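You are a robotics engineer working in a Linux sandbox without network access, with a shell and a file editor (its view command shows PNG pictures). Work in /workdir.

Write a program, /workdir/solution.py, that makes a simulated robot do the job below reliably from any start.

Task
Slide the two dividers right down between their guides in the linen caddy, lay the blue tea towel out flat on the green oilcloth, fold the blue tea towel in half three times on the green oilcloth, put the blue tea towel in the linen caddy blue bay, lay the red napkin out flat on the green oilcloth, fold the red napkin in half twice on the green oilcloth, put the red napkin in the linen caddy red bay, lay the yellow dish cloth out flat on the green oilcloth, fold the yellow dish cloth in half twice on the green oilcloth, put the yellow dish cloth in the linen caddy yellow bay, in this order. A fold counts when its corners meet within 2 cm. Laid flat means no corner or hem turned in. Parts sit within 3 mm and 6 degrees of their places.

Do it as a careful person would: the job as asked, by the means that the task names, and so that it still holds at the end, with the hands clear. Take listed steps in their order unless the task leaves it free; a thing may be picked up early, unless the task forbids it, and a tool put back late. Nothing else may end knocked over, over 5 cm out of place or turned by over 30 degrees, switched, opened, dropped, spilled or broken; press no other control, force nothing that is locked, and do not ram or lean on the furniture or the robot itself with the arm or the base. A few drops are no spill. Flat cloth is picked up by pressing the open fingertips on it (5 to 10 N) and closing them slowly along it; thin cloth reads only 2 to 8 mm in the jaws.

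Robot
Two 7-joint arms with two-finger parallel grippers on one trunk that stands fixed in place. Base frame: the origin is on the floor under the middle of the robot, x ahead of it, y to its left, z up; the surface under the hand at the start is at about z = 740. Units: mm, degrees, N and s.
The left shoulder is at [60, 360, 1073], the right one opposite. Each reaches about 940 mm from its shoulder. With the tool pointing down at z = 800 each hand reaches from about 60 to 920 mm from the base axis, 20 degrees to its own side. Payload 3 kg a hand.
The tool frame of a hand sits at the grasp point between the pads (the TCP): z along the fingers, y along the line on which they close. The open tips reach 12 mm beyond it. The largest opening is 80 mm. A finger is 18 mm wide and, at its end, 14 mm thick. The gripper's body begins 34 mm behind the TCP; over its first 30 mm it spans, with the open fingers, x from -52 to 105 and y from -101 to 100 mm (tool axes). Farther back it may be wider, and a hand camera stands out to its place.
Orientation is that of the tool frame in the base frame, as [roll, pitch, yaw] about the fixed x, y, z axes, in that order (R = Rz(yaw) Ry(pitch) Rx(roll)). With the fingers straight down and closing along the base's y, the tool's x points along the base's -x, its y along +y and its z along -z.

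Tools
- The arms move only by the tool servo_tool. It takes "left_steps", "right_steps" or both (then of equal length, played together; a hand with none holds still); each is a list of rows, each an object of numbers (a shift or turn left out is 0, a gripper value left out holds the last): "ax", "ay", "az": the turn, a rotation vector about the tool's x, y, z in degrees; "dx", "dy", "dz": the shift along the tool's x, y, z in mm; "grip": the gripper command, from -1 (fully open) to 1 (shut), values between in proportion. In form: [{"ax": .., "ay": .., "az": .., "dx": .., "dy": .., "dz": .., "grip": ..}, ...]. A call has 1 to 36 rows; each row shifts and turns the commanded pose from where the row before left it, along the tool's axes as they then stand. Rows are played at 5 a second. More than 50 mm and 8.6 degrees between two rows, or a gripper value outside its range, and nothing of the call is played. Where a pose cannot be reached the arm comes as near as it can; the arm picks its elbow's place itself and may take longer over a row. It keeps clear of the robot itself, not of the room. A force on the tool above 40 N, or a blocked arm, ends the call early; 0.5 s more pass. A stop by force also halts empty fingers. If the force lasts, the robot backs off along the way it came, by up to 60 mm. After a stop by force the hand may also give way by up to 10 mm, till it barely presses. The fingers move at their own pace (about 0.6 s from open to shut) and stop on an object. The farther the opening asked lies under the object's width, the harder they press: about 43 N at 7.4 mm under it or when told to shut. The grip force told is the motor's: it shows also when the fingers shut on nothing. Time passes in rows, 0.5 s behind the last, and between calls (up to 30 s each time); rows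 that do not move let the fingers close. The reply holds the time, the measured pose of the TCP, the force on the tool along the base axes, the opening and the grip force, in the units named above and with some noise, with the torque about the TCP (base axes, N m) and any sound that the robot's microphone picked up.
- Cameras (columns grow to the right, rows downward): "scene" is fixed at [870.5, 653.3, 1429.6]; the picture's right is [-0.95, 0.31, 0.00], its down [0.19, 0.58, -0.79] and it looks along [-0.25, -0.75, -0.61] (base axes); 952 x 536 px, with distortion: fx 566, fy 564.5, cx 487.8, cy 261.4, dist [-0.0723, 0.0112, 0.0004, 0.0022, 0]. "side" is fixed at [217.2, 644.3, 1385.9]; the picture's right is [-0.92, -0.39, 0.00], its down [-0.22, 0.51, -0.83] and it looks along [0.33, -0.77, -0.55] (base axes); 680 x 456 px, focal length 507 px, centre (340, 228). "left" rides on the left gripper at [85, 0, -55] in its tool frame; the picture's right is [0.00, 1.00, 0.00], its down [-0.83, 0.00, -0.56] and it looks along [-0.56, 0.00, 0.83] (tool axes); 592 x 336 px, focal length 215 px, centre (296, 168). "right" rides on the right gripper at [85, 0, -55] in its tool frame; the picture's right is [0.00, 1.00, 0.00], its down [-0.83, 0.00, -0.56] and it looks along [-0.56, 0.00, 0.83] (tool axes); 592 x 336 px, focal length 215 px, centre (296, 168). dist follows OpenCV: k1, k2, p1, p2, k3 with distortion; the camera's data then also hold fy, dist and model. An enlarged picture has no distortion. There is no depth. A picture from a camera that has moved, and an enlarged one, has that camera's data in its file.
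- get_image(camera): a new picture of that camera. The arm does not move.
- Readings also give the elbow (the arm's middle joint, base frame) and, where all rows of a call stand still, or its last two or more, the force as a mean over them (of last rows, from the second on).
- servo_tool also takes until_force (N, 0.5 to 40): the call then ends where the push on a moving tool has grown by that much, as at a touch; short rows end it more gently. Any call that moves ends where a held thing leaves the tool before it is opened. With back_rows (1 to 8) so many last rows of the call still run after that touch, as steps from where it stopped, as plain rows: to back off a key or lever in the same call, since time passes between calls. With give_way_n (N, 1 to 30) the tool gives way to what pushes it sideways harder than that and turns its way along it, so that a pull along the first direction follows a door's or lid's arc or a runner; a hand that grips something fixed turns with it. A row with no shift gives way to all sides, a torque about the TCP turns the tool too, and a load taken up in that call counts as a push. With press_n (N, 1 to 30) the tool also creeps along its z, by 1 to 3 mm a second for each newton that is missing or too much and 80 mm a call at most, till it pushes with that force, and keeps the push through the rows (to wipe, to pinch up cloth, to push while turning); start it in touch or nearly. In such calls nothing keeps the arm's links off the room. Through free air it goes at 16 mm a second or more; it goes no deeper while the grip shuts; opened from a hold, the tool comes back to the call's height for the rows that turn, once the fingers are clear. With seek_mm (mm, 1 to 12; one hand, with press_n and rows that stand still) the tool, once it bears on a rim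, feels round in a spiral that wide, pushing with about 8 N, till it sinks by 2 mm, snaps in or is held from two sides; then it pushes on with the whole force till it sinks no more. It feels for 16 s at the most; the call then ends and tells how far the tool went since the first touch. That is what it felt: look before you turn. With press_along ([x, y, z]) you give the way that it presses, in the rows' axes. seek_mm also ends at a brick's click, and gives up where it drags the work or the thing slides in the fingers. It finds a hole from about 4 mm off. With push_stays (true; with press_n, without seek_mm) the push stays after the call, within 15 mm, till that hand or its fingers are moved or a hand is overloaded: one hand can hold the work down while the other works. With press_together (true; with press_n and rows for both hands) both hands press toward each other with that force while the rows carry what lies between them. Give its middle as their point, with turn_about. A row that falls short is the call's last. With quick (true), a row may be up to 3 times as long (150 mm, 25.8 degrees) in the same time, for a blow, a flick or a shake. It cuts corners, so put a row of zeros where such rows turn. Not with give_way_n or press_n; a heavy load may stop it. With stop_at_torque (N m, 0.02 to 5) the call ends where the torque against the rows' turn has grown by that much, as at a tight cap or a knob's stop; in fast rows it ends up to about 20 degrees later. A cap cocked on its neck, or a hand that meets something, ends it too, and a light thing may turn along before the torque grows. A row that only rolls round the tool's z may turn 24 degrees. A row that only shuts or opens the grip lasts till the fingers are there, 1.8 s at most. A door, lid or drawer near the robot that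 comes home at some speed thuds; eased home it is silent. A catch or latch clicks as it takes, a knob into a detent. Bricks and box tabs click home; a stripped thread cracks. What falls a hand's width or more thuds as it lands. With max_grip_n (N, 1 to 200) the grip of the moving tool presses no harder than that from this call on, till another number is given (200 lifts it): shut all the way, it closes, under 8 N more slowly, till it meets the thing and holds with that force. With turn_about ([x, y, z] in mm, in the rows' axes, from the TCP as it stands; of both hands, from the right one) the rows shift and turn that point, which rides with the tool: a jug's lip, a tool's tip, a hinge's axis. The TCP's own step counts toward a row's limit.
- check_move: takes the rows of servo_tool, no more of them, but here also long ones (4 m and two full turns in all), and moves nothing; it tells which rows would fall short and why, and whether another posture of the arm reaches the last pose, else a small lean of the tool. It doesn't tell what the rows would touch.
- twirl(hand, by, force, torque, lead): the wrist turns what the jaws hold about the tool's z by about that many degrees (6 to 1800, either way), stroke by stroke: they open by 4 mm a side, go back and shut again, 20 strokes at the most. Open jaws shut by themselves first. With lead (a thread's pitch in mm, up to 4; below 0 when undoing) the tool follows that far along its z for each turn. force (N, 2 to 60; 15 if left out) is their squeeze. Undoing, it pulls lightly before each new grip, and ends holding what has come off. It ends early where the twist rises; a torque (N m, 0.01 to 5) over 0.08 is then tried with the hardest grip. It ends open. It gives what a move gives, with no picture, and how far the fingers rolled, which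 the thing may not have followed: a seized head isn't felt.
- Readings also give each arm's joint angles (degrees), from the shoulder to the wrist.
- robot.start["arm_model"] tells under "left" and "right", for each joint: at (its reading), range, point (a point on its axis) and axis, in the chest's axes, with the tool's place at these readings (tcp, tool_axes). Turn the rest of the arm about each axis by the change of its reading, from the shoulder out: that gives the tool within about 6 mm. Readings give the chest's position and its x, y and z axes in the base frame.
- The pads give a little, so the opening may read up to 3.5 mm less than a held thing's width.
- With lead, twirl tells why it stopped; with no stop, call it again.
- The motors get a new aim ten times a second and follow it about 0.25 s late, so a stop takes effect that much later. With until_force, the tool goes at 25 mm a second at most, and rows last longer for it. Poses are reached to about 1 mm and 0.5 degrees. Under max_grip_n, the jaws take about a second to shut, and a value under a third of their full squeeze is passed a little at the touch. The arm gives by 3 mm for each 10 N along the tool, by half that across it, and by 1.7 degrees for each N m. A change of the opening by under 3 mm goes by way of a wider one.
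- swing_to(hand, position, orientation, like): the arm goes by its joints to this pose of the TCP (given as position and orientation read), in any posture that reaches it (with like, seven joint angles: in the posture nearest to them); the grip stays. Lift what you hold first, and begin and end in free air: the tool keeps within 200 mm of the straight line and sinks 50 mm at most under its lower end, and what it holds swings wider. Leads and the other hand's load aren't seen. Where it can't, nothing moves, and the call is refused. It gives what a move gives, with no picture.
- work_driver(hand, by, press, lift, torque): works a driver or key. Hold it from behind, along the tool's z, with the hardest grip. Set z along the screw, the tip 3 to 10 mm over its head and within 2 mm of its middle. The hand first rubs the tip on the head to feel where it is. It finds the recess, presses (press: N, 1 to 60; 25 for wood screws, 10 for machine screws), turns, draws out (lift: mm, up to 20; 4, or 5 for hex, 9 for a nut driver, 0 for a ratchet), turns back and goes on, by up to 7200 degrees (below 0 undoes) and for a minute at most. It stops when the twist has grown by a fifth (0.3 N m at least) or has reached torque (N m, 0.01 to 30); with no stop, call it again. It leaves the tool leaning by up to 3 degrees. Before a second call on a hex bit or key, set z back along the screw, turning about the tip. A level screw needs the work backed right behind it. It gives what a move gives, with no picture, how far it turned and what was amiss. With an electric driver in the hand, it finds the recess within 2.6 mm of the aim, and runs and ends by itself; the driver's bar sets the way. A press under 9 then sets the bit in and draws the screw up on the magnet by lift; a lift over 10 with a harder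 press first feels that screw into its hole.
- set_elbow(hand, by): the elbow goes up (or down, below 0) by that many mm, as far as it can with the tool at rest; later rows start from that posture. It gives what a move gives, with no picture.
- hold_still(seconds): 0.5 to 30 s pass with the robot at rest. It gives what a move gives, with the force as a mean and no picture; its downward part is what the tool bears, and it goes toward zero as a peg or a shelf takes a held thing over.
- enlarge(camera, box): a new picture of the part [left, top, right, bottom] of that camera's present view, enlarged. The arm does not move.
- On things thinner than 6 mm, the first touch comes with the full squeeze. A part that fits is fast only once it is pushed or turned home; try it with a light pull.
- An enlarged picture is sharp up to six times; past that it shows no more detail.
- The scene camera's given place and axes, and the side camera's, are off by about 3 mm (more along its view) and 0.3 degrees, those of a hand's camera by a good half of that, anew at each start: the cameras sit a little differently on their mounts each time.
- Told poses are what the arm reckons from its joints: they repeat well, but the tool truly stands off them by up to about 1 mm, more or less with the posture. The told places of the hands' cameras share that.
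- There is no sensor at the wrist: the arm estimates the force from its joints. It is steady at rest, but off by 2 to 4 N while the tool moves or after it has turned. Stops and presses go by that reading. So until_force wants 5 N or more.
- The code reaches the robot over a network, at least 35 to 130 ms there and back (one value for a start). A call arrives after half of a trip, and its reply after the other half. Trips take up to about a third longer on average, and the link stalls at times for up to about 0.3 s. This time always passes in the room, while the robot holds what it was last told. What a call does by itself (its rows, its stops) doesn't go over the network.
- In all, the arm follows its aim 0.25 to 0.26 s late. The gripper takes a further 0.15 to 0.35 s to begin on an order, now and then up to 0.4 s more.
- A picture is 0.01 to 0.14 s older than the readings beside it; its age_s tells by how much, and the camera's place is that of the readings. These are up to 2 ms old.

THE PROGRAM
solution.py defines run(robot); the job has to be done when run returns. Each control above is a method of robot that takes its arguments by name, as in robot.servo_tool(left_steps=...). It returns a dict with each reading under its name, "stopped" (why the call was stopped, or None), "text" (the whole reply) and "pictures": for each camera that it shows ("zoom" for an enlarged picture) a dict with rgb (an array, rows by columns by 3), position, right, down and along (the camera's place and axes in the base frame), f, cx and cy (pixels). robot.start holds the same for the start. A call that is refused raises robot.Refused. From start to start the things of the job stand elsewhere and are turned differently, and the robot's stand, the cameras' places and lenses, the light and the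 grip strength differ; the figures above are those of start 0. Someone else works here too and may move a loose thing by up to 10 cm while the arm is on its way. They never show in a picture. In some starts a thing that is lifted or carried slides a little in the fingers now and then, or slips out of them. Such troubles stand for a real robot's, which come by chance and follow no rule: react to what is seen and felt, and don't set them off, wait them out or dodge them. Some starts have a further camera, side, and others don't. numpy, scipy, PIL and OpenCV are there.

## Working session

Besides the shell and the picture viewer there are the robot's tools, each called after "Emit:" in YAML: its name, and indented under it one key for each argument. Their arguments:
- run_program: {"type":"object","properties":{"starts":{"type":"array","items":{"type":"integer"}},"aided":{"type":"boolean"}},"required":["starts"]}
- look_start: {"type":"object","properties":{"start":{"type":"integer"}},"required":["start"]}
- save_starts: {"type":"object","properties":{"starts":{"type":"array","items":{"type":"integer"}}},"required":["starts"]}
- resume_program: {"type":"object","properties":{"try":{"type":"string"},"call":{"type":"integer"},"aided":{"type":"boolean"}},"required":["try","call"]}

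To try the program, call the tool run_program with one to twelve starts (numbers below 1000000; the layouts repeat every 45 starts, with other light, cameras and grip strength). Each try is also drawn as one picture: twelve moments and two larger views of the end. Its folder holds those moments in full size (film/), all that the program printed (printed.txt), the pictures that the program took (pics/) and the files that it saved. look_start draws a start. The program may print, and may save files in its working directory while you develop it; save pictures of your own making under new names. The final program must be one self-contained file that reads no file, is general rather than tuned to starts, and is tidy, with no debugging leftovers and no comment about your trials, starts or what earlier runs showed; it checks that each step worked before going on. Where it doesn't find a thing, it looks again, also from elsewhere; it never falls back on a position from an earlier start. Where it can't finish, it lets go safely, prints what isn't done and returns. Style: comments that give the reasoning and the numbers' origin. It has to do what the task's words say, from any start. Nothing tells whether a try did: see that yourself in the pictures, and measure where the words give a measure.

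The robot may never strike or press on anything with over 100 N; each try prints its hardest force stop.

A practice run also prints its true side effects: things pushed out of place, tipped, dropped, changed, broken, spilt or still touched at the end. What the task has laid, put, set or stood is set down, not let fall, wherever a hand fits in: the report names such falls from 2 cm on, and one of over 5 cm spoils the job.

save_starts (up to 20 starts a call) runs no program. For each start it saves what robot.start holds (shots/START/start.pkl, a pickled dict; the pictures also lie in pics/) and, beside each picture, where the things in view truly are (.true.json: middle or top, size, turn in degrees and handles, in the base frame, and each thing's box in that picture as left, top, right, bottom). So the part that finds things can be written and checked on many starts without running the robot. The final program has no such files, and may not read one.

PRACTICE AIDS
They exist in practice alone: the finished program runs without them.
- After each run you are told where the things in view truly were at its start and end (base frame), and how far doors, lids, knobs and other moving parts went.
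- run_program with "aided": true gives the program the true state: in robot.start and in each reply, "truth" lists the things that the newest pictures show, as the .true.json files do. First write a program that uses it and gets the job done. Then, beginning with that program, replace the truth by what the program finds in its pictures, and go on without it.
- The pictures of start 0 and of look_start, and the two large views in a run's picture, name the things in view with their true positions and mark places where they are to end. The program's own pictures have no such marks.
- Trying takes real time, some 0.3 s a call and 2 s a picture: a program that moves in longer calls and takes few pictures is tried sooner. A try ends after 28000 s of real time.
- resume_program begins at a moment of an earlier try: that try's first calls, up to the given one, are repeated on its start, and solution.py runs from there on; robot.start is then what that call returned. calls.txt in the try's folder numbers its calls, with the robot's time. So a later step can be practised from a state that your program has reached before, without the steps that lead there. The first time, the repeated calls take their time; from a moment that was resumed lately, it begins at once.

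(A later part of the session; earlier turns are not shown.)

Emit:
run_program:
  starts: [0,3,9,1,4,10,2,5,11]
  aided: true

```text
start 0: the program ran to its end; ended at 121 s after 76 calls; force stops 0; side effects: none; picture: runs/016_start0/film.png
truly, at the start (base frame, mm): divider middle [848.0, -209.0, 769.0], turned 127.0 degrees; divider middle [888.0, -179.0, 769.0], turned 127.0 degrees; blue tea towel middle [556.0, -70.0, 759.0], its own corners [[541.0, -188.0, 742.0], [501.0, -84.0, 741.0], [529.0, 46.0, 741.0], [687.0, -107.0, 746.0]], 26% lying open; green oilcloth top [571.0, -90.0, 740.0], turned 90.0 degrees; linen caddy blue bay top [476.0, -445.0, 746.0], turned 90.0 degrees; red napkin middle [502.0, 259.0, 763.0], its own corners [[526.0, 204.0, 741.0], [572.0, 306.0, 763.0], [511.0, 393.0, 741.0], [426.0, 203.0, 741.0]], 31% lying open; linen caddy red bay top [814.0, -445.0, 746.0], turned 90.0 degrees; yellow dish cloth middle [747.0, 242.0, 756.0], its own corners [[845.0, 229.0, 749.0], [793.0, 272.0, 741.0], [667.0, 242.0, 741.0], [727.0, 134.0, 741.0]], 26% lying open; linen caddy yellow bay top [636.0, -445.0, 746.0], turned 90.0 degrees; linen caddy middle [654.0, -445.0, 762.0], turned -90.0 degrees
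truly, at the end (base frame, mm): divider middle [552.0, -444.0, 769.0], turned 90.0 degrees; divider middle [719.0, -443.0, 793.0], turned 89.0 degrees; blue tea towel middle [580.0, -80.0, 748.0], its own corners [[438.0, -222.0, 758.0], [707.0, -189.0, 742.0], [756.0, 11.0, 766.0], [447.0, -3.0, 749.0]], 62% lying open; green oilcloth top [571.0, -90.0, 740.0], turned 90.0 degrees; linen caddy blue bay top [476.0, -444.0, 746.0], turned 90.0 degrees; red napkin middle [502.0, 259.0, 763.0], its own corners [[526.0, 204.0, 741.0], [572.0, 306.0, 763.0], [511.0, 393.0, 741.0], [426.0, 203.0, 741.0]], 31% lying open; linen caddy red bay top [814.0, -444.0, 746.0], turned 90.0 degrees; yellow dish cloth middle [748.0, 242.0, 756.0], its own corners [[845.0, 229.0, 749.0], [793.0, 272.0, 741.0], [665.0, 242.0, 741.0], [743.0, 135.0, 741.0]], 26% lying open; linen caddy yellow bay top [636.0, -444.0, 746.0], turned 90.0 degrees; divider stand middle [861.0, -197.0, 750.0], turned 127.0 degrees; linen caddy middle [654.0, -444.0, 762.0], turned -90.0 degrees

start 3: the program ran to its end; ended at 668 s after 408 calls; force stops 0; side effects: none; picture: runs/016_start3/film.png
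truly, at the start (base frame, mm): divider middle [853.0, -146.0, 769.0], turned 83.0 degrees; divider middle [902.0, -152.0, 769.0], turned 83.0 degrees; blue tea towel middle [644.0, -101.0, 758.0], its own corners [[604.0, -214.0, 742.0], [602.0, -99.0, 741.0], [692.0, -20.0, 741.0], [787.0, -167.0, 742.0]], 27% lying open; green oilcloth top [571.0, -90.0, 740.0], turned 90.0 degrees; linen caddy blue bay top [476.0, -445.0, 746.0], turned 90.0 degrees; red napkin middle [509.0, 199.0, 759.0], its own corners [[517.0, 115.0, 741.0], [598.0, 196.0, 768.0], [541.0, 328.0, 752.0], [432.0, 155.0, 741.0]], 28% lying open; linen caddy red bay top [814.0, -445.0, 746.0], turned 90.0 degrees; yellow dish cloth middle [739.0, 265.0, 754.0], its own corners [[854.0, 272.0, 753.0], [804.0, 287.0, 741.0], [624.0, 312.0, 741.0], [703.0, 159.0, 742.0]], 37% lying open; linen caddy yellow bay top [636.0, -445.0, 746.0], turned 90.0 degrees; linen caddy middle [654.0, -445.0, 762.0], turned -90.0 degrees; green baguette pizza middle [566.0, 461.0, 761.0], turned 88.0 degrees; serving board middle [566.0, 495.0, 746.0], turned 90.0 degrees; red baguette pizza middle [566.0, 529.0, 761.0], turned 93.0 degrees; divider stand middle [877.0, -149.0, 750.0], turned 83.0 degrees
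truly, at the end (base frame, mm): divider middle [552.0, -444.0, 769.0], turned 90.0 degrees; divider middle [718.0, -446.0, 788.0], turned 89.0 degrees; blue tea towel middle [656.0, -88.0, 747.0], its own corners [[522.0, 9.0, 741.0], [733.0, -294.0, 741.0], [525.0, -176.0, 757.0], [737.0, 88.0, 768.0]], 54% lying open; green oilcloth top [571.0, -90.0, 740.0], turned 90.0 degrees; linen caddy blue bay top [476.0, -445.0, 746.0], turned 90.0 degrees; red napkin middle [509.0, 197.0, 756.0], its own corners [[556.0, 87.0, 741.0], [599.0, 198.0, 769.0], [542.0, 328.0, 752.0], [432.0, 155.0, 741.0]], 31% lying open; linen caddy red bay top [814.0, -445.0, 746.0], turned 90.0 degrees; yellow dish cloth middle [739.0, 265.0, 753.0], its own corners [[854.0, 272.0, 753.0], [804.0, 287.0, 741.0], [624.0, 312.0, 741.0], [694.0, 157.0, 742.0]], 36% lying open; linen caddy yellow bay top [636.0, -445.0, 746.0], turned 90.0 degrees; divider stand middle [850.0, -147.0, 750.0], turned 83.0 degrees; green baguette pizza middle [566.0, 461.0, 761.0], turned 88.0 degrees; serving board middle [566.0, 495.0, 746.0], turned 90.0 degrees; red baguette pizza middle [566.0, 529.0, 761.0], turned 93.0 degrees

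start 9: the program ran to its end; ended at 144 s after 84 calls; force stops 0; side effects: blue towel on the floor; picture: runs/016_start9/film.png
truly, at the start (base frame, mm): divider middle [699.0, -87.0, 769.0], turned 103.0 degrees; divider middle [748.0, -75.0, 769.0], turned 103.0 degrees; blue tea towel middle [489.0, -73.0, 759.0], its own corners [[477.0, -210.0, 745.0], [439.0, -93.0, 741.0], [520.0, 7.0, 741.0], [627.0, -60.0, 743.0]], 29% lying open; green oilcloth top [471.0, -90.0, 740.0], turned 90.0 degrees; linen caddy blue bay top [376.0, -445.0, 746.0], turned 90.0 degrees; red napkin middle [377.0, 263.0, 755.0], its own corners [[400.0, 201.0, 741.0], [472.0, 283.0, 765.0], [408.0, 399.0, 741.0], [295.0, 246.0, 741.0]], 36% lying open; linen caddy red bay top [714.0, -445.0, 746.0], turned 90.0 degrees; yellow dish cloth middle [665.0, 287.0, 755.0], its own corners [[764.0, 316.0, 745.0], [707.0, 323.0, 742.0], [661.0, 270.0, 775.0], [684.0, 182.0, 742.0]], 28% lying open; linen caddy yellow bay top [536.0, -445.0, 746.0], turned 90.0 degrees; linen caddy middle [554.0, -445.0, 762.0], turned -90.0 degrees; divider stand middle [724.0, -81.0, 750.0], turned 103.0 degrees; green baguette pizza middle [466.0, 461.0, 761.0], turned 88.0 degrees
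truly, at the end (base frame, mm): divider middle [451.0, -446.0, 789.0], turned 90.0 degrees; divider middle [619.0, -447.0, 789.0], turned 92.0 degrees; blue tea towel middle [273.0, -95.0, 7.0], its own corners [[314.0, -324.0, 5.0], [362.0, -6.0, 2.0], [247.0, 109.0, 1.0], [169.0, -241.0, 13.0]], 57% lying open; green oilcloth top [471.0, -90.0, 740.0], turned 90.0 degrees; linen caddy blue bay top [378.0, -441.0, 746.0], turned 90.0 degrees; red napkin middle [377.0, 263.0, 755.0], its own corners [[400.0, 200.0, 741.0], [472.0, 283.0, 766.0], [408.0, 399.0, 741.0], [295.0, 246.0, 741.0]], 36% lying open; linen caddy red bay top [716.0, -439.0, 746.0], turned 90.0 degrees; yellow dish cloth middle [665.0, 287.0, 755.0], its own corners [[764.0, 316.0, 745.0], [707.0, 323.0, 742.0], [661.0, 270.0, 775.0], [684.0, 182.0, 742.0]], 28% lying open; linen caddy yellow bay top [538.0, -440.0, 746.0], turned 90.0 degrees; linen caddy middle [556.0, -440.0, 762.0], turned -90.0 degrees; divider stand middle [724.0, -81.0, 750.0], turned 103.0 degrees

start 1: the program ran to its end; ended at 1105 s after 669 calls; force stops 1, the hardest at 40 N; side effects: none; picture: runs/016_start1/film.png
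truly, at the start (base frame, mm): divider middle [740.0, -96.0, 769.0], turned 77.0 degrees; divider middle [789.0, -107.0, 769.0], turned 77.0 degrees; blue tea towel middle [516.0, -36.0, 760.0], its own corners [[488.0, -154.0, 744.0], [455.0, -51.0, 741.0], [514.0, 72.0, 741.0], [659.0, -30.0, 743.0]], 26% lying open; green oilcloth top [521.0, -40.0, 740.0], turned 90.0 degrees; linen caddy blue bay top [426.0, -395.0, 746.0], turned 90.0 degrees; red napkin middle [456.0, 312.0, 760.0], its own corners [[453.0, 243.0, 741.0], [533.0, 317.0, 744.0], [490.0, 445.0, 748.0], [357.0, 273.0, 741.0]], 29% lying open; linen caddy red bay top [764.0, -395.0, 746.0], turned 90.0 degrees; yellow dish cloth middle [699.0, 274.0, 757.0], its own corners [[795.0, 269.0, 749.0], [732.0, 305.0, 741.0], [692.0, 256.0, 784.0], [683.0, 178.0, 741.0]], 24% lying open; linen caddy yellow bay top [586.0, -395.0, 746.0], turned 90.0 degrees; linen caddy middle [604.0, -395.0, 762.0], turned -90.0 degrees; green baguette pizza middle [516.0, 511.0, 761.0], turned 88.0 degrees; divider stand middle [765.0, -102.0, 750.0], turned 77.0 degrees; serving board middle [516.0, 545.0, 746.0], turned 90.0 degrees; red baguette pizza middle [516.0, 579.0, 761.0], turned 93.0 degrees
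truly, at the end (base frame, mm): divider middle [775.0, -89.0, 769.0], turned 95.0 degrees; divider middle [674.0, -404.0, 789.0], turned 87.0 degrees; blue tea towel middle [433.0, -387.0, 783.0], its own corners [[405.0, -441.0, 747.0], [388.0, -353.0, 747.0], [427.0, -409.0, 747.0], [485.0, -391.0, 751.0]], 15% lying open; green oilcloth top [521.0, -40.0, 740.0], turned 90.0 degrees; linen caddy blue bay top [431.0, -393.0, 746.0], turned 90.0 degrees; red napkin middle [659.0, -25.0, 749.0], its own corners [[650.0, -198.0, 765.0], [581.0, 4.0, 741.0], [670.0, 127.0, 745.0], [679.0, -16.0, 741.0]], 33% lying open; linen caddy red bay top [769.0, -396.0, 746.0], turned 90.0 degrees; yellow dish cloth middle [698.0, 274.0, 756.0], its own corners [[794.0, 269.0, 749.0], [732.0, 305.0, 741.0], [692.0, 256.0, 782.0], [686.0, 181.0, 741.0]], 24% lying open; linen caddy yellow bay top [591.0, -395.0, 746.0], turned 90.0 degrees; linen caddy middle [609.0, -395.0, 762.0], turned -90.0 degrees; divider stand middle [802.0, -86.0, 750.0], turned 95.0 degrees
truly, parts that move: pizza box inner wall turns from 90 (shut) to 0 (open) degrees: -0 at the start, -0 to -0 on the way, -0 at the end; pizza box wall top turns from 90 (shut) to 0 (open) degrees: -0 at the start, -0 to -0 on the way, -0 at the end; pizza box front wall turns from 90 (shut) to 0 (open) degrees: -0 at the start, -0 to -0 on the way, -0 at the end; pizza box left front ear turns from 90 (shut) to 0 (open) degrees: -0 at the start, -0 to -0 on the way, -0 at the end

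start 4: the program ran to its end; ended at 317 s after 192 calls; force stops 0; side effects: red napkin is still touched; picture: runs/016_start4/film.png
truly, at the start (base frame, mm): divider middle [743.0, -165.0, 769.0], turned 114.0 degrees; divider middle [789.0, -145.0, 769.0], turned 114.0 degrees; blue tea towel middle [569.0, -84.0, 761.0], its own corners [[561.0, -205.0, 741.0], [514.0, -83.0, 741.0], [604.0, 4.0, 741.0], [689.0, -117.0, 742.0]], 23% lying open; green oilcloth top [521.0, -140.0, 740.0], turned 90.0 degrees; linen caddy blue bay top [426.0, -495.0, 746.0], turned 90.0 degrees; red napkin middle [435.0, 176.0, 759.0], its own corners [[459.0, 105.0, 741.0], [505.0, 221.0, 761.0], [427.0, 322.0, 741.0], [324.0, 135.0, 741.0]], 35% lying open; linen caddy red bay top [764.0, -495.0, 746.0], turned 90.0 degrees; yellow dish cloth middle [651.0, 212.0, 754.0], its own corners [[757.0, 233.0, 749.0], [696.0, 262.0, 741.0], [529.0, 198.0, 741.0], [681.0, 102.0, 742.0]], 37% lying open; linen caddy yellow bay top [586.0, -495.0, 746.0], turned 90.0 degrees; linen caddy middle [604.0, -495.0, 762.0], turned -90.0 degrees; green baguette pizza middle [516.0, 411.0, 761.0], turned 88.0 degrees; serving board middle [516.0, 445.0, 746.0], turned 90.0 degrees; divider stand middle [766.0, -155.0, 750.0], turned 114.0 degrees; red baguette pizza middle [516.0, 479.0, 761.0], turned 93.0 degrees
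truly, at the end (base frame, mm): divider middle [744.0, -165.0, 769.0], turned 114.0 degrees; divider middle [788.0, -148.0, 769.0], turned 114.0 degrees; blue tea towel middle [427.0, -488.0, 781.0], its own corners [[426.0, -531.0, 747.0], [383.0, -442.0, 747.0], [462.0, -465.0, 747.0], [486.0, -497.0, 753.0]], 15% lying open; green oilcloth top [521.0, -140.0, 740.0], turned 90.0 degrees; linen caddy blue bay top [426.0, -495.0, 746.0], turned 90.0 degrees; red napkin middle [579.0, -147.0, 748.0], its own corners [[651.0, -67.0, 746.0], [641.0, -243.0, 747.0], [477.0, -276.0, 741.0], [483.0, -60.0, 741.0]], 52% lying open; linen caddy red bay top [764.0, -495.0, 746.0], turned 90.0 degrees; yellow dish cloth middle [651.0, 212.0, 754.0], its own corners [[757.0, 233.0, 749.0], [696.0, 262.0, 741.0], [529.0, 198.0, 741.0], [681.0, 102.0, 742.0]], 37% lying open; linen caddy yellow bay top [586.0, -495.0, 746.0], turned 90.0 degrees; linen caddy middle [604.0, -495.0, 762.0], turned -90.0 degrees; divider stand middle [766.0, -155.0, 750.0], turned 114.0 degrees
truly, parts that move: pizza box inner wall turns from 90 (shut) to 0 (open) degrees: -0 at the start, -0 to -0 on the way, -0 at the end; pizza box wall top turns from 90 (shut) to 0 (open) degrees: -0 at the start, -0 to -0 on the way, -0 at the end; pizza box left front ear turns from 90 (shut) to 0 (open) degrees: -0 at the start, -0 to -0 on the way, -0 at the end; pizza box front wall turns from 90 (shut) to 0 (open) degrees: -0 at the start, -0 to -0 on the way, -0 at the end

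start 10: the program ran to its end; ended at 672 s after 426 calls; force stops 2, the hardest at 40 N; side effects: red napkin on the floor; picture: runs/016_start10/film.png
truly, at the start (base frame, mm): divider middle [781.0, -219.0, 769.0], turned 93.0 degrees; divider middle [831.0, -216.0, 769.0], turned 93.0 degrees; blue tea towel middle [557.0, -44.0, 760.0], its own corners [[548.0, -164.0, 742.0], [514.0, -56.0, 741.0], [554.0, 67.0, 741.0], [568.0, -16.0, 774.0]], 25% lying open; green oilcloth top [571.0, -90.0, 740.0], turned 90.0 degrees; linen caddy blue bay top [476.0, -445.0, 746.0], turned 90.0 degrees; red napkin middle [492.0, 271.0, 754.0], its own corners [[508.0, 230.0, 741.0], [577.0, 283.0, 751.0], [494.0, 409.0, 741.0], [384.0, 242.0, 741.0]], 36% lying open; linen caddy red bay top [814.0, -445.0, 746.0], turned 90.0 degrees; yellow dish cloth middle [726.0, 264.0, 755.0], its own corners [[835.0, 275.0, 759.0], [791.0, 289.0, 741.0], [652.0, 211.0, 741.0], [749.0, 185.0, 752.0]], 31% lying open; linen caddy yellow bay top [636.0, -445.0, 746.0], turned 90.0 degrees; green baguette pizza middle [566.0, 461.0, 761.0], turned 88.0 degrees; linen caddy middle [654.0, -445.0, 762.0], turned -90.0 degrees; serving board middle [566.0, 495.0, 746.0], turned 90.0 degrees; red baguette pizza middle [566.0, 529.0, 761.0], turned 93.0 degrees; divider stand middle [806.0, -218.0, 750.0], turned 93.0 degrees
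truly, at the end (base frame, mm): divider middle [552.0, -446.0, 769.0], turned 90.0 degrees; divider middle [722.0, -452.0, 789.0], turned 89.0 degrees; blue tea towel middle [461.0, -439.0, 780.0], its own corners [[526.0, -379.0, 747.0], [431.0, -456.0, 778.0], [453.0, -387.0, 747.0], [506.0, -428.0, 788.0]], 19% lying open; green oilcloth top [571.0, -90.0, 740.0], turned 90.0 degrees; linen caddy blue bay top [476.0, -445.0, 746.0], turned 90.0 degrees; red napkin middle [330.0, -71.0, 12.0], its own corners [[387.0, 20.0, 26.0], [384.0, -115.0, 11.0], [280.0, -200.0, 1.0], [232.0, -46.0, 51.0]], 36% lying open; linen caddy red bay top [814.0, -445.0, 746.0], turned 90.0 degrees; yellow dish cloth middle [726.0, 264.0, 755.0], its own corners [[835.0, 275.0, 759.0], [791.0, 289.0, 741.0], [652.0, 211.0, 741.0], [749.0, 185.0, 752.0]], 31% lying open; linen caddy yellow bay top [636.0, -445.0, 746.0], turned 90.0 degrees; linen caddy middle [654.0, -445.0, 762.0], turned -90.0 degrees; divider stand middle [814.0, -216.0, 750.0], turned 96.0 degrees
truly, parts that move: pizza box inner wall turns from 90 (shut) to 0 (open) degrees: -0 at the start, -0 to -0 on the way, -0 at the end; pizza box wall top turns from 90 (shut) to 0 (open) degrees: -0 at the start, -0 to -0 on the way, -0 at the end; pizza box left front ear turns from 90 (shut) to 0 (open) degrees: -0 at the start, -0 to -0 on the way, -0 at the end; pizza box front wall turns from 90 (shut) to 0 (open) degrees: -0 at the start, -0 to -0 on the way, -0 at the end

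start 2: the program ran to its end; ended at 1007 s after 601 calls; force stops 5, the hardest at 40 N; side effects: yellow cloth is still touched; picture: runs/016_start2/film.png
truly, at the start (base frame, mm): divider middle [811.0, -151.0, 769.0], turned 84.0 degrees; divider middle [861.0, -156.0, 769.0], turned 84.0 degrees; blue tea towel middle [615.0, -114.0, 760.0], its own corners [[560.0, -213.0, 744.0], [562.0, -102.0, 741.0], [629.0, -16.0, 744.0], [755.0, -165.0, 744.0]], 24% lying open; green oilcloth top [571.0, -90.0, 740.0], turned 90.0 degrees; linen caddy blue bay top [476.0, -445.0, 746.0], turned 90.0 degrees; red napkin middle [495.0, 218.0, 762.0], its own corners [[505.0, 165.0, 741.0], [589.0, 242.0, 764.0], [503.0, 341.0, 741.0], [396.0, 175.0, 741.0]], 30% lying open; linen caddy red bay top [814.0, -445.0, 746.0], turned 90.0 degrees; yellow dish cloth middle [748.0, 254.0, 756.0], its own corners [[835.0, 309.0, 748.0], [780.0, 308.0, 742.0], [731.0, 193.0, 744.0], [767.0, 137.0, 750.0]], 29% lying open; linen caddy yellow bay top [636.0, -445.0, 746.0], turned 90.0 degrees; linen caddy middle [654.0, -445.0, 762.0], turned -90.0 degrees; green baguette pizza middle [566.0, 461.0, 761.0], turned 88.0 degrees; serving board middle [566.0, 495.0, 746.0], turned 90.0 degrees; red baguette pizza middle [566.0, 529.0, 761.0], turned 93.0 degrees; divider stand middle [836.0, -154.0, 750.0], turned 84.0 degrees
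truly, at the end (base frame, mm): divider middle [811.0, -139.0, 769.0], turned 87.0 degrees; divider middle [860.0, -151.0, 769.0], turned 87.0 degrees; blue tea towel middle [475.0, -439.0, 778.0], its own corners [[419.0, -502.0, 751.0], [409.0, -381.0, 766.0], [469.0, -427.0, 748.0], [522.0, -481.0, 747.0]], 18% lying open; green oilcloth top [571.0, -90.0, 740.0], turned 90.0 degrees; linen caddy blue bay top [476.0, -445.0, 746.0], turned 90.0 degrees; red napkin middle [495.0, 217.0, 761.0], its own corners [[505.0, 168.0, 741.0], [589.0, 242.0, 764.0], [503.0, 341.0, 741.0], [396.0, 175.0, 741.0]], 31% lying open; linen caddy red bay top [814.0, -445.0, 746.0], turned 90.0 degrees; yellow dish cloth middle [570.0, 61.0, 748.0], its own corners [[468.0, 66.0, 747.0], [481.0, 7.0, 754.0], [575.0, -26.0, 752.0], [638.0, 129.0, 764.0]], 52% lying open; linen caddy yellow bay top [636.0, -445.0, 746.0], turned 90.0 degrees; divider stand middle [836.0, -148.0, 750.0], turned 87.0 degrees; green baguette pizza middle [566.0, 461.0, 761.0], turned 88.0 degrees; serving board middle [566.0, 495.0, 746.0], turned 90.0 degrees; red baguette pizza middle [566.0, 529.0, 761.0], turned 93.0 degrees
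truly, parts that move: pizza box right front ear turns from 90 (shut) to 0 (open) degrees: -0 at the start, -0 to -0 on the way, -0 at the end; pizza box inner wall turns from 90 (shut) to 0 (open) degrees: -0 at the start, -0 to -0 on the way, -0 at the end; pizza box wall top turns from 90 (shut) to 0 (open) degrees: -0 at the start, -0 to -0 on the way, -0 at the end

start 5: the program ran to its end; ended at 739 s after 463 calls; force stops 0; side effects: yellow cloth on the floor; picture: runs/016_start5/film.png
truly, at the start (base frame, mm): divider middle [773.0, -162.0, 769.0], turned 78.0 degrees; divider middle [822.0, -173.0, 769.0], turned 78.0 degrees; blue tea towel middle [560.0, -103.0, 760.0], its own corners [[574.0, -227.0, 741.0], [502.0, -131.0, 741.0], [575.0, -15.0, 744.0], [609.0, -113.0, 772.0]], 25% lying open; green oilcloth top [521.0, -140.0, 740.0], turned 90.0 degrees; linen caddy blue bay top [426.0, -495.0, 746.0], turned 90.0 degrees; red napkin middle [439.0, 174.0, 757.0], its own corners [[445.0, 111.0, 741.0], [516.0, 203.0, 767.0], [466.0, 298.0, 741.0], [353.0, 126.0, 741.0]], 31% lying open; linen caddy red bay top [764.0, -495.0, 746.0], turned 90.0 degrees; yellow dish cloth middle [705.0, 176.0, 757.0], its own corners [[808.0, 183.0, 760.0], [748.0, 206.0, 743.0], [706.0, 157.0, 781.0], [686.0, 58.0, 753.0]], 26% lying open; linen caddy yellow bay top [586.0, -495.0, 746.0], turned 90.0 degrees; green baguette pizza middle [516.0, 411.0, 761.0], turned 88.0 degrees; linen caddy middle [604.0, -495.0, 762.0], turned -90.0 degrees; serving board middle [516.0, 445.0, 746.0], turned 90.0 degrees
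truly, at the end (base frame, mm): divider middle [502.0, -497.0, 769.0], turned 90.0 degrees; divider middle [671.0, -496.0, 793.0], turned 90.0 degrees; blue tea towel middle [437.0, -486.0, 785.0], its own corners [[482.0, -523.0, 747.0], [433.0, -512.0, 747.0], [431.0, -444.0, 752.0], [506.0, -476.0, 747.0]], 17% lying open; green oilcloth top [521.0, -140.0, 740.0], turned 90.0 degrees; linen caddy blue bay top [426.0, -496.0, 746.0], turned 90.0 degrees; red napkin middle [439.0, 174.0, 757.0], its own corners [[445.0, 111.0, 741.0], [516.0, 203.0, 767.0], [466.0, 298.0, 741.0], [353.0, 126.0, 741.0]], 31% lying open; linen caddy red bay top [764.0, -498.0, 746.0], turned 90.0 degrees; yellow dish cloth middle [384.0, -108.0, 12.0], its own corners [[287.0, -169.0, 14.0], [321.0, -178.0, 3.0], [528.0, -66.0, 5.0], [312.0, -48.0, 1.0]], 44% lying open; linen caddy yellow bay top [586.0, -497.0, 746.0], turned 90.0 degrees; linen caddy middle [604.0, -497.0, 762.0], turned -90.0 degrees
truly, parts that move: pizza box right front ear turns from 90 (shut) to 0 (open) degrees: -0 at the start, -0 to -0 on the way, -0 at the end; pizza box inner wall turns from 90 (shut) to 0 (open) degrees: -0 at the start, -0 to -0 on the way, -0 at the end

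start 11: the program ran to its end; ended at 990 s after 649 calls; force stops 9, the hardest at 40 N; side effects: none; picture: runs/016_start11/film.png
truly, at the start (base frame, mm): divider middle [799.0, -185.0, 769.0], turned 97.0 degrees; divider middle [849.0, -179.0, 769.0], turned 97.0 degrees; blue tea towel middle [639.0, -94.0, 758.0], its own corners [[594.0, -229.0, 747.0], [585.0, -107.0, 741.0], [654.0, 11.0, 741.0], [737.0, -170.0, 741.0]], 31% lying open; green oilcloth top [571.0, -90.0, 740.0], turned 90.0 degrees; linen caddy blue bay top [476.0, -445.0, 746.0], turned 90.0 degrees; red napkin middle [483.0, 217.0, 758.0], its own corners [[507.0, 156.0, 741.0], [576.0, 249.0, 763.0], [474.0, 360.0, 741.0], [377.0, 189.0, 741.0]], 36% lying open; linen caddy red bay top [814.0, -445.0, 746.0], turned 90.0 degrees; yellow dish cloth middle [784.0, 283.0, 758.0], its own corners [[886.0, 320.0, 743.0], [813.0, 329.0, 741.0], [770.0, 258.0, 793.0], [802.0, 171.0, 744.0]], 27% lying open; linen caddy yellow bay top [636.0, -445.0, 746.0], turned 90.0 degrees; linen caddy middle [654.0, -445.0, 762.0], turned -90.0 degrees; divider stand middle [824.0, -182.0, 750.0], turned 97.0 degrees; green baguette pizza middle [566.0, 461.0, 761.0], turned 88.0 degrees; serving board middle [566.0, 495.0, 746.0], turned 90.0 degrees; red baguette pizza middle [566.0, 529.0, 761.0], turned 93.0 degrees
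truly, at the end (base frame, mm): divider middle [552.0, -446.0, 769.0], turned 90.0 degrees; divider middle [720.0, -445.0, 769.0], turned 90.0 degrees; blue tea towel middle [476.0, -441.0, 792.0], its own corners [[495.0, -475.0, 749.0], [443.0, -487.0, 747.0], [509.0, -413.0, 747.0], [546.0, -423.0, 779.0]], 13% lying open; green oilcloth top [571.0, -90.0, 740.0], turned 90.0 degrees; linen caddy blue bay top [476.0, -446.0, 746.0], turned 90.0 degrees; red napkin middle [483.0, 217.0, 758.0], its own corners [[507.0, 156.0, 741.0], [576.0, 249.0, 763.0], [474.0, 360.0, 741.0], [377.0, 189.0, 741.0]], 36% lying open; linen caddy red bay top [814.0, -445.0, 746.0], turned 90.0 degrees; yellow dish cloth middle [667.0, -51.0, 746.0], its own corners [[742.0, 58.0, 752.0], [587.0, 42.0, 745.0], [517.0, -119.0, 750.0], [728.0, -183.0, 749.0]], 72% lying open; linen caddy yellow bay top [636.0, -446.0, 746.0], turned 90.0 degrees; linen caddy middle [654.0, -446.0, 762.0], turned -90.0 degrees; divider stand middle [804.0, -181.0, 750.0], turned 100.0 degrees
truly, parts that move: pizza box right front ear turns from 90 (shut) to 0 (open) degrees: -0 at the start, -0 to -0 on the way, -0 at the end; pizza box inner wall turns from 90 (shut) to 0 (open) degrees: -0 at the start, -0 to -0 on the way, -0 at the end
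```

```bash
cd /workdir; wc -l src/*.py dev/*.py; cat src/10_head.py src/20_arms.py
```

```text
   92 src/10_head.py
  177 src/20_arms.py
  122 src/30_vision.py
   65 src/40_shape.py
  101 dev/base0.py
   32 dev/col.py
   10 dev/col2.py
   32 dev/col3.py
   26 dev/dbg.py
   23 dev/e1.py
   23 dev/e10.py
   39 dev/e2.py
   28 dev/e3.py
    5 dev/e4.py
   13 dev/e5.py
   19 dev/e6.py
    5 dev/e7.py
   15 dev/e8.py
   18 dev/e9.py
   28 dev/fake.py
   13 dev/looks.py
   17 dev/mk.py
    9 dev/mont.py
   26 dev/ortho.py
   13 dev/ov.py
  227 dev/x_common.py
   39 dev/x_div.py
   35 dev/x_fold.py
 1252 total
import itertools
import math
from collections import namedtuple

import cv2
import numpy as np
from scipy import ndimage, optimize
from scipy.spatial.transform import Rotation

HANDS = ("left", "right")
OTHER = {"left": "right", "right": "left"}
SIDE = {"left": 1.0, "right": -1.0}         # the sign of y on each hand's own side
UP = np.array([0.0, 0.0, 1.0])

TABLE = 740.0                               # height of the table top, as given
TIP = 12.0                                  # the finger tips reach this far beyond the TCP

Pose = namedtuple("Pose", "p R")


class Trouble(Exception):
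    """A step did not go as planned; the caller tries again or gives up."""


def vec(*values):
    return np.array(values, float)


def unit(v):
    return v / max(np.linalg.norm(v), 1e-9)


def dist(a, b):
    return float(np.linalg.norm(np.asarray(a, float) - b))


def heading(v):
    return math.degrees(math.atan2(v[1], v[0]))


def toward(angle):
    return vec(math.cos(math.radians(angle)), math.sin(math.radians(angle)))


def left_of(v):
    return vec(-v[1], v[0])


def wrap(angle, about=0.0, period=360.0):
    return (angle - about + period / 2) % period - period / 2 + about


def at(xy, z):
    return vec(xy[0], xy[1], z)


def downward(yaw=0.0, pitch=0.0, roll=0.0):
    """Fingers straight down, with the camera on the side opposite to the heading `yaw` and the
    jaws closing across it. Pitch swings the tips toward the camera's side; roll along the jaws."""
    return Rotation.from_euler("ZYX", [yaw + 180.0, -pitch, 180.0 + roll], degrees=True)


def between(a, b, share):
    turn = (a.R.inv() * b.R).as_rotvec()
    return Pose(a.p + (b.p - a.p) * share, a.R * Rotation.from_rotvec(turn * share))


def shifted(pose, shift):
    return Pose(pose.p + shift, pose.R)


class Stance(namedtuple("Stance", "spot yaw pitch")):
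    """A pose with the fingers down, in numbers that can be blended without losing whole turns."""

    @property
    def pose(self):
        return Pose(self.spot, downward(self.yaw, self.pitch))

    def moved(self, shift):
        return self._replace(spot=self.spot + shift)

    def blend(self, other, share):
        return Stance(*[a + (b - a) * share for a, b in zip(self, other)])


def poses_of(stances):
    return {hand: stance.pose for hand, stance in stances.items()}


def eased(share):
    return share * share * (3.0 - 2.0 * share)


# ---------------------------------------------------------------------------------------------
# The arms: what they can reach, what they would touch, and how they are moved
# ---------------------------------------------------------------------------------------------

SHOULDER = {"left": vec(60, 360, 1073), "right": vec(60, -360, 1073)}
# From robot.start["arm_model"]: the wrist's centre lies 207 mm behind the TCP and 88 mm off the
# tool's axis, and upper arm and forearm stretch to 719 mm, of which a little is kept in hand.
WRIST_BACK, WRIST_OFF, STRETCH = 207.0, 88.0, 712.0
CAMERA_SEAT = vec(85, 0, -55)

# The hand as balls (x, y, z, radius in the tool frame) round the given outline of its body.
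HAND_BALLS = np.array([[0, -68, -68, 38], [0, -24, -68, 38], [0, 24, -68, 38], [0, 68, -68, 38],
                       [82, 0, -60, 28], [45, 0, -85, 28], [-25, 0, -65, 31], [0, 0, -130, 56],
                       [-45, 40, -135, 42], [0, 0, -200, 58],
                       [0, 0, -255, 55], [0, 28, -12, 24], [0, -28, -12, 24]], float)
# The rim of the hand's underside, which begins 34 mm behind the TCP.
HAND_RIM = np.array([[x, y, -34] for x in (-32, 0, 32) for y in (-101, -50, 50, 101)]
                    + [[105, 22, -34], [105, -22, -34], [68, 0, -34], [-52, 0, -34]], float)


def wrist_of(hand, pose):
    """Where the wrist's centre comes when it is swung toward the shoulder, as the arm holds it."""
    axis = pose.R.apply(UP)
    back = pose.p - WRIST_BACK * axis
    home = SHOULDER[hand] - back
    return back + WRIST_OFF * unit(home - (home @ axis) * axis)


def roll_of(hand, pose):
    """The last joint's angle, roughly: 0 with the camera on the shoulder's side of the hand."""
    offset = pose.R.inv().apply(wrist_of(hand, pose) - pose.p)
    return SIDE[hand] * math.degrees(math.atan2(offset[1], offset[0]))


def reaches(hand, pose, spare=0.0):
    """The last joint turns from -209 to 119 degrees; the elbow's fold needs some 260 mm."""
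    span = dist(wrist_of(hand, pose), SHOULDER[hand])
    return 260.0 < span < STRETCH - spare and -150.0 < roll_of(hand, pose) < 108.0


def balls_of(hand, pose):
    """Hand, wrist and forearm as balls in the base frame."""
    wrist = wrist_of(hand, pose)
    inward = unit(SHOULDER[hand] - wrist)
    across = unit(np.cross(inward, UP))
    forearm = unit(inward + 0.45 * UP)
    centres = [wrist, wrist + 75 * across, wrist - 30 * across, wrist + 100 * forearm + 55 * across,
               wrist + 100 * forearm, wrist + 200 * forearm]
    return (np.vstack([pose.p + pose.R.apply(HAND_BALLS[:, :3]), centres]),
            np.r_[HAND_BALLS[:, 3], 60, 52, 55, 45, 50, 62])


def room_between(poses):
    """The gap between the two arms at these poses."""
    (a, ra), (b, rb) = (balls_of(hand, poses[hand]) for hand in HANDS)
    return float((np.linalg.norm(a[:, None] - b[None], axis=2) - ra[:, None] - rb[None]).min())


class Arms:
    """Turns poses in the base frame into the rows of servo_tool and keeps the newest readings."""

    ROW = 0.2                               # seconds that a row lasts

    def __init__(self, robot):
        self.robot = robot
        self.state = robot.start
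        self.calls = 0                                                                      #DBG

    def call(self, tool, **arguments):
        reply = getattr(self.robot, tool)(**arguments)
        if "left_position" in reply:
            self.state = reply
        dbg_call(self, tool, reply)                                                         #DBG
        return reply

    def pose(self, hand):
        turn = Rotation.from_euler("xyz", self.state[hand + "_orientation"], degrees=True)
        return Pose(vec(*self.state[hand + "_position"]), turn)

    def poses(self, hands=HANDS):
        return {hand: self.pose(hand) for hand in hands}

    def gap(self, hand):
        return self.state[hand + "_finger_gap"]

    def rest(self, seconds):
        self.call("hold_still", seconds=seconds)

    def play(self, tracks, gaps=None, **options):
        """Plays one pose a row for each hand; `gaps` holds one opening, or one for each row.
        Returns why the call was stopped, or None."""
        count = len(next(iter(tracks.values())))
        openings = None if gaps is None else np.broadcast_to(gaps, count)
        last = self.poses(tracks)
        for first in range(0, count, 36):
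            steps, quick = {}, False
            for hand, track in tracks.items():
                rows = steps[hand + "_steps"] = []
                for index in range(first, min(count, first + 36)):
                    back = last[hand].R.inv()
                    shift = back.apply(track[index].p - last[hand].p)
                    turn = (back * track[index].R).as_rotvec(degrees=True)
                    quick |= bool(np.linalg.norm(shift) > 49.5 or np.linalg.norm(turn) > 8.5)
                    rows.append(dict(zip(("dx", "dy", "dz", "ax", "ay", "az"),
                                         map(float, np.r_[shift, turn]))))
                    if openings is not None:
                        rows[-1]["grip"] = float(1.0 - openings[index] / 40.0)
                    last[hand] = track[index]
            reply = self.call("servo_tool", **steps, **options, **({"quick": True} if quick else {}))
            if reply["stopped"]:
                return reply["stopped"]
        return None

    def follow(self, tracks, gaps=None, **options):
        """As play, but refuses a way that brings the arms together, and minds a stop."""
        now = self.poses()
        room = min(room_between(now) - 2.0, 6.0)
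        for poses in zip(*tracks.values()):
            if room_between({**now, **dict(zip(tracks, poses))}) < room:
                raise Trouble("the arms would meet")
        stopped = self.play(tracks, gaps, **options)
        if stopped:
            raise Trouble(stopped)
        if any(dist(self.pose(hand).p, track[-1].p) > 15 for hand, track in tracks.items()):
            say('SHORT', self.state['text'][:200], self.state['left_joint angles'], self.state['right_joint angles'])   #DBG
            raise Trouble("an arm fell short")

    def move(self, *stations, speed=400.0, gap=None):
        """Straight lines through the stations, each a {hand: pose}; a hand left out waits."""
        last = self.poses({hand for station in stations for hand in station})
        tracks = {hand: [] for hand in last}
        for station in stations:
            goal = {**last, **station}
            seconds = max(max(dist(goal[hand].p, last[hand].p) / speed,
                              (last[hand].R.inv() * goal[hand].R).magnitude() / 1.3) for hand in last)
            count = max(1, math.ceil(seconds / self.ROW))
            for hand in last:
                tracks[hand] += [between(last[hand], goal[hand], (row + 1) / count)
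                                 for row in range(count)]
            last = goal
        self.follow(tracks, gap)

    def sweep(self, curve, seconds, gaps=None):
        """Follows curve(0..1), which gives {hand: pose}, starting and ending gently."""
        now = self.poses()
        for count in itertools.count(max(2, round(seconds / self.ROW))):
            stations = [curve(eased((row + 1) / count)) for row in range(count)]
            if count > 60 or all(dist(a[hand].p, b[hand].p) < 130 and (a[hand].R.inv() * b[hand].R).magnitude() < 0.3
                                 for a, b in zip([now] + stations, stations) for hand in b):
                break
        self.follow({hand: [station[hand] for station in stations] for hand in stations[0]}, gaps)

    def glide(self, goal, speed=200.0):
        """A straight, gentle move, for hands that carry cloth."""
        start = self.poses(goal)
        seconds = max(max(dist(goal[hand].p, start[hand].p) / speed,
                          (start[hand].R.inv() * goal[hand].R).magnitude() / 0.9) for hand in goal)
        self.sweep(lambda share: {hand: between(start[hand], goal[hand], share) for hand in goal},
                   seconds + 0.2)

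    def grip(self, hands, gaps, **options):
        """Works the jaws, one row for each opening, with the hands standing still."""
        return self.play({hand: [self.pose(hand)] * len(gaps) for hand in hands}, gaps, **options)

    def raise_elbow(self, hand):
        """Turns of the hand swing the elbow aside bit by bit, toward the wall or the other arm.
        With the third and fifth joints at zero it stands on top again."""
        joints = list(self.state[hand + "_joint angles"])
        if abs(joints[2]) > 20:
            pose = self.pose(hand)
            joints[0], joints[2], joints[4] = -heading(wrist_of(hand, pose) - SHOULDER[hand]), 0.0, 0.0
            self.call("swing_to", hand=hand, position=list(map(float, pose.p)), like=joints,
                      orientation=self.state[hand + "_orientation"])
            say('elbow', hand, self.state[hand + '_joint angles'])                           #DBG
```

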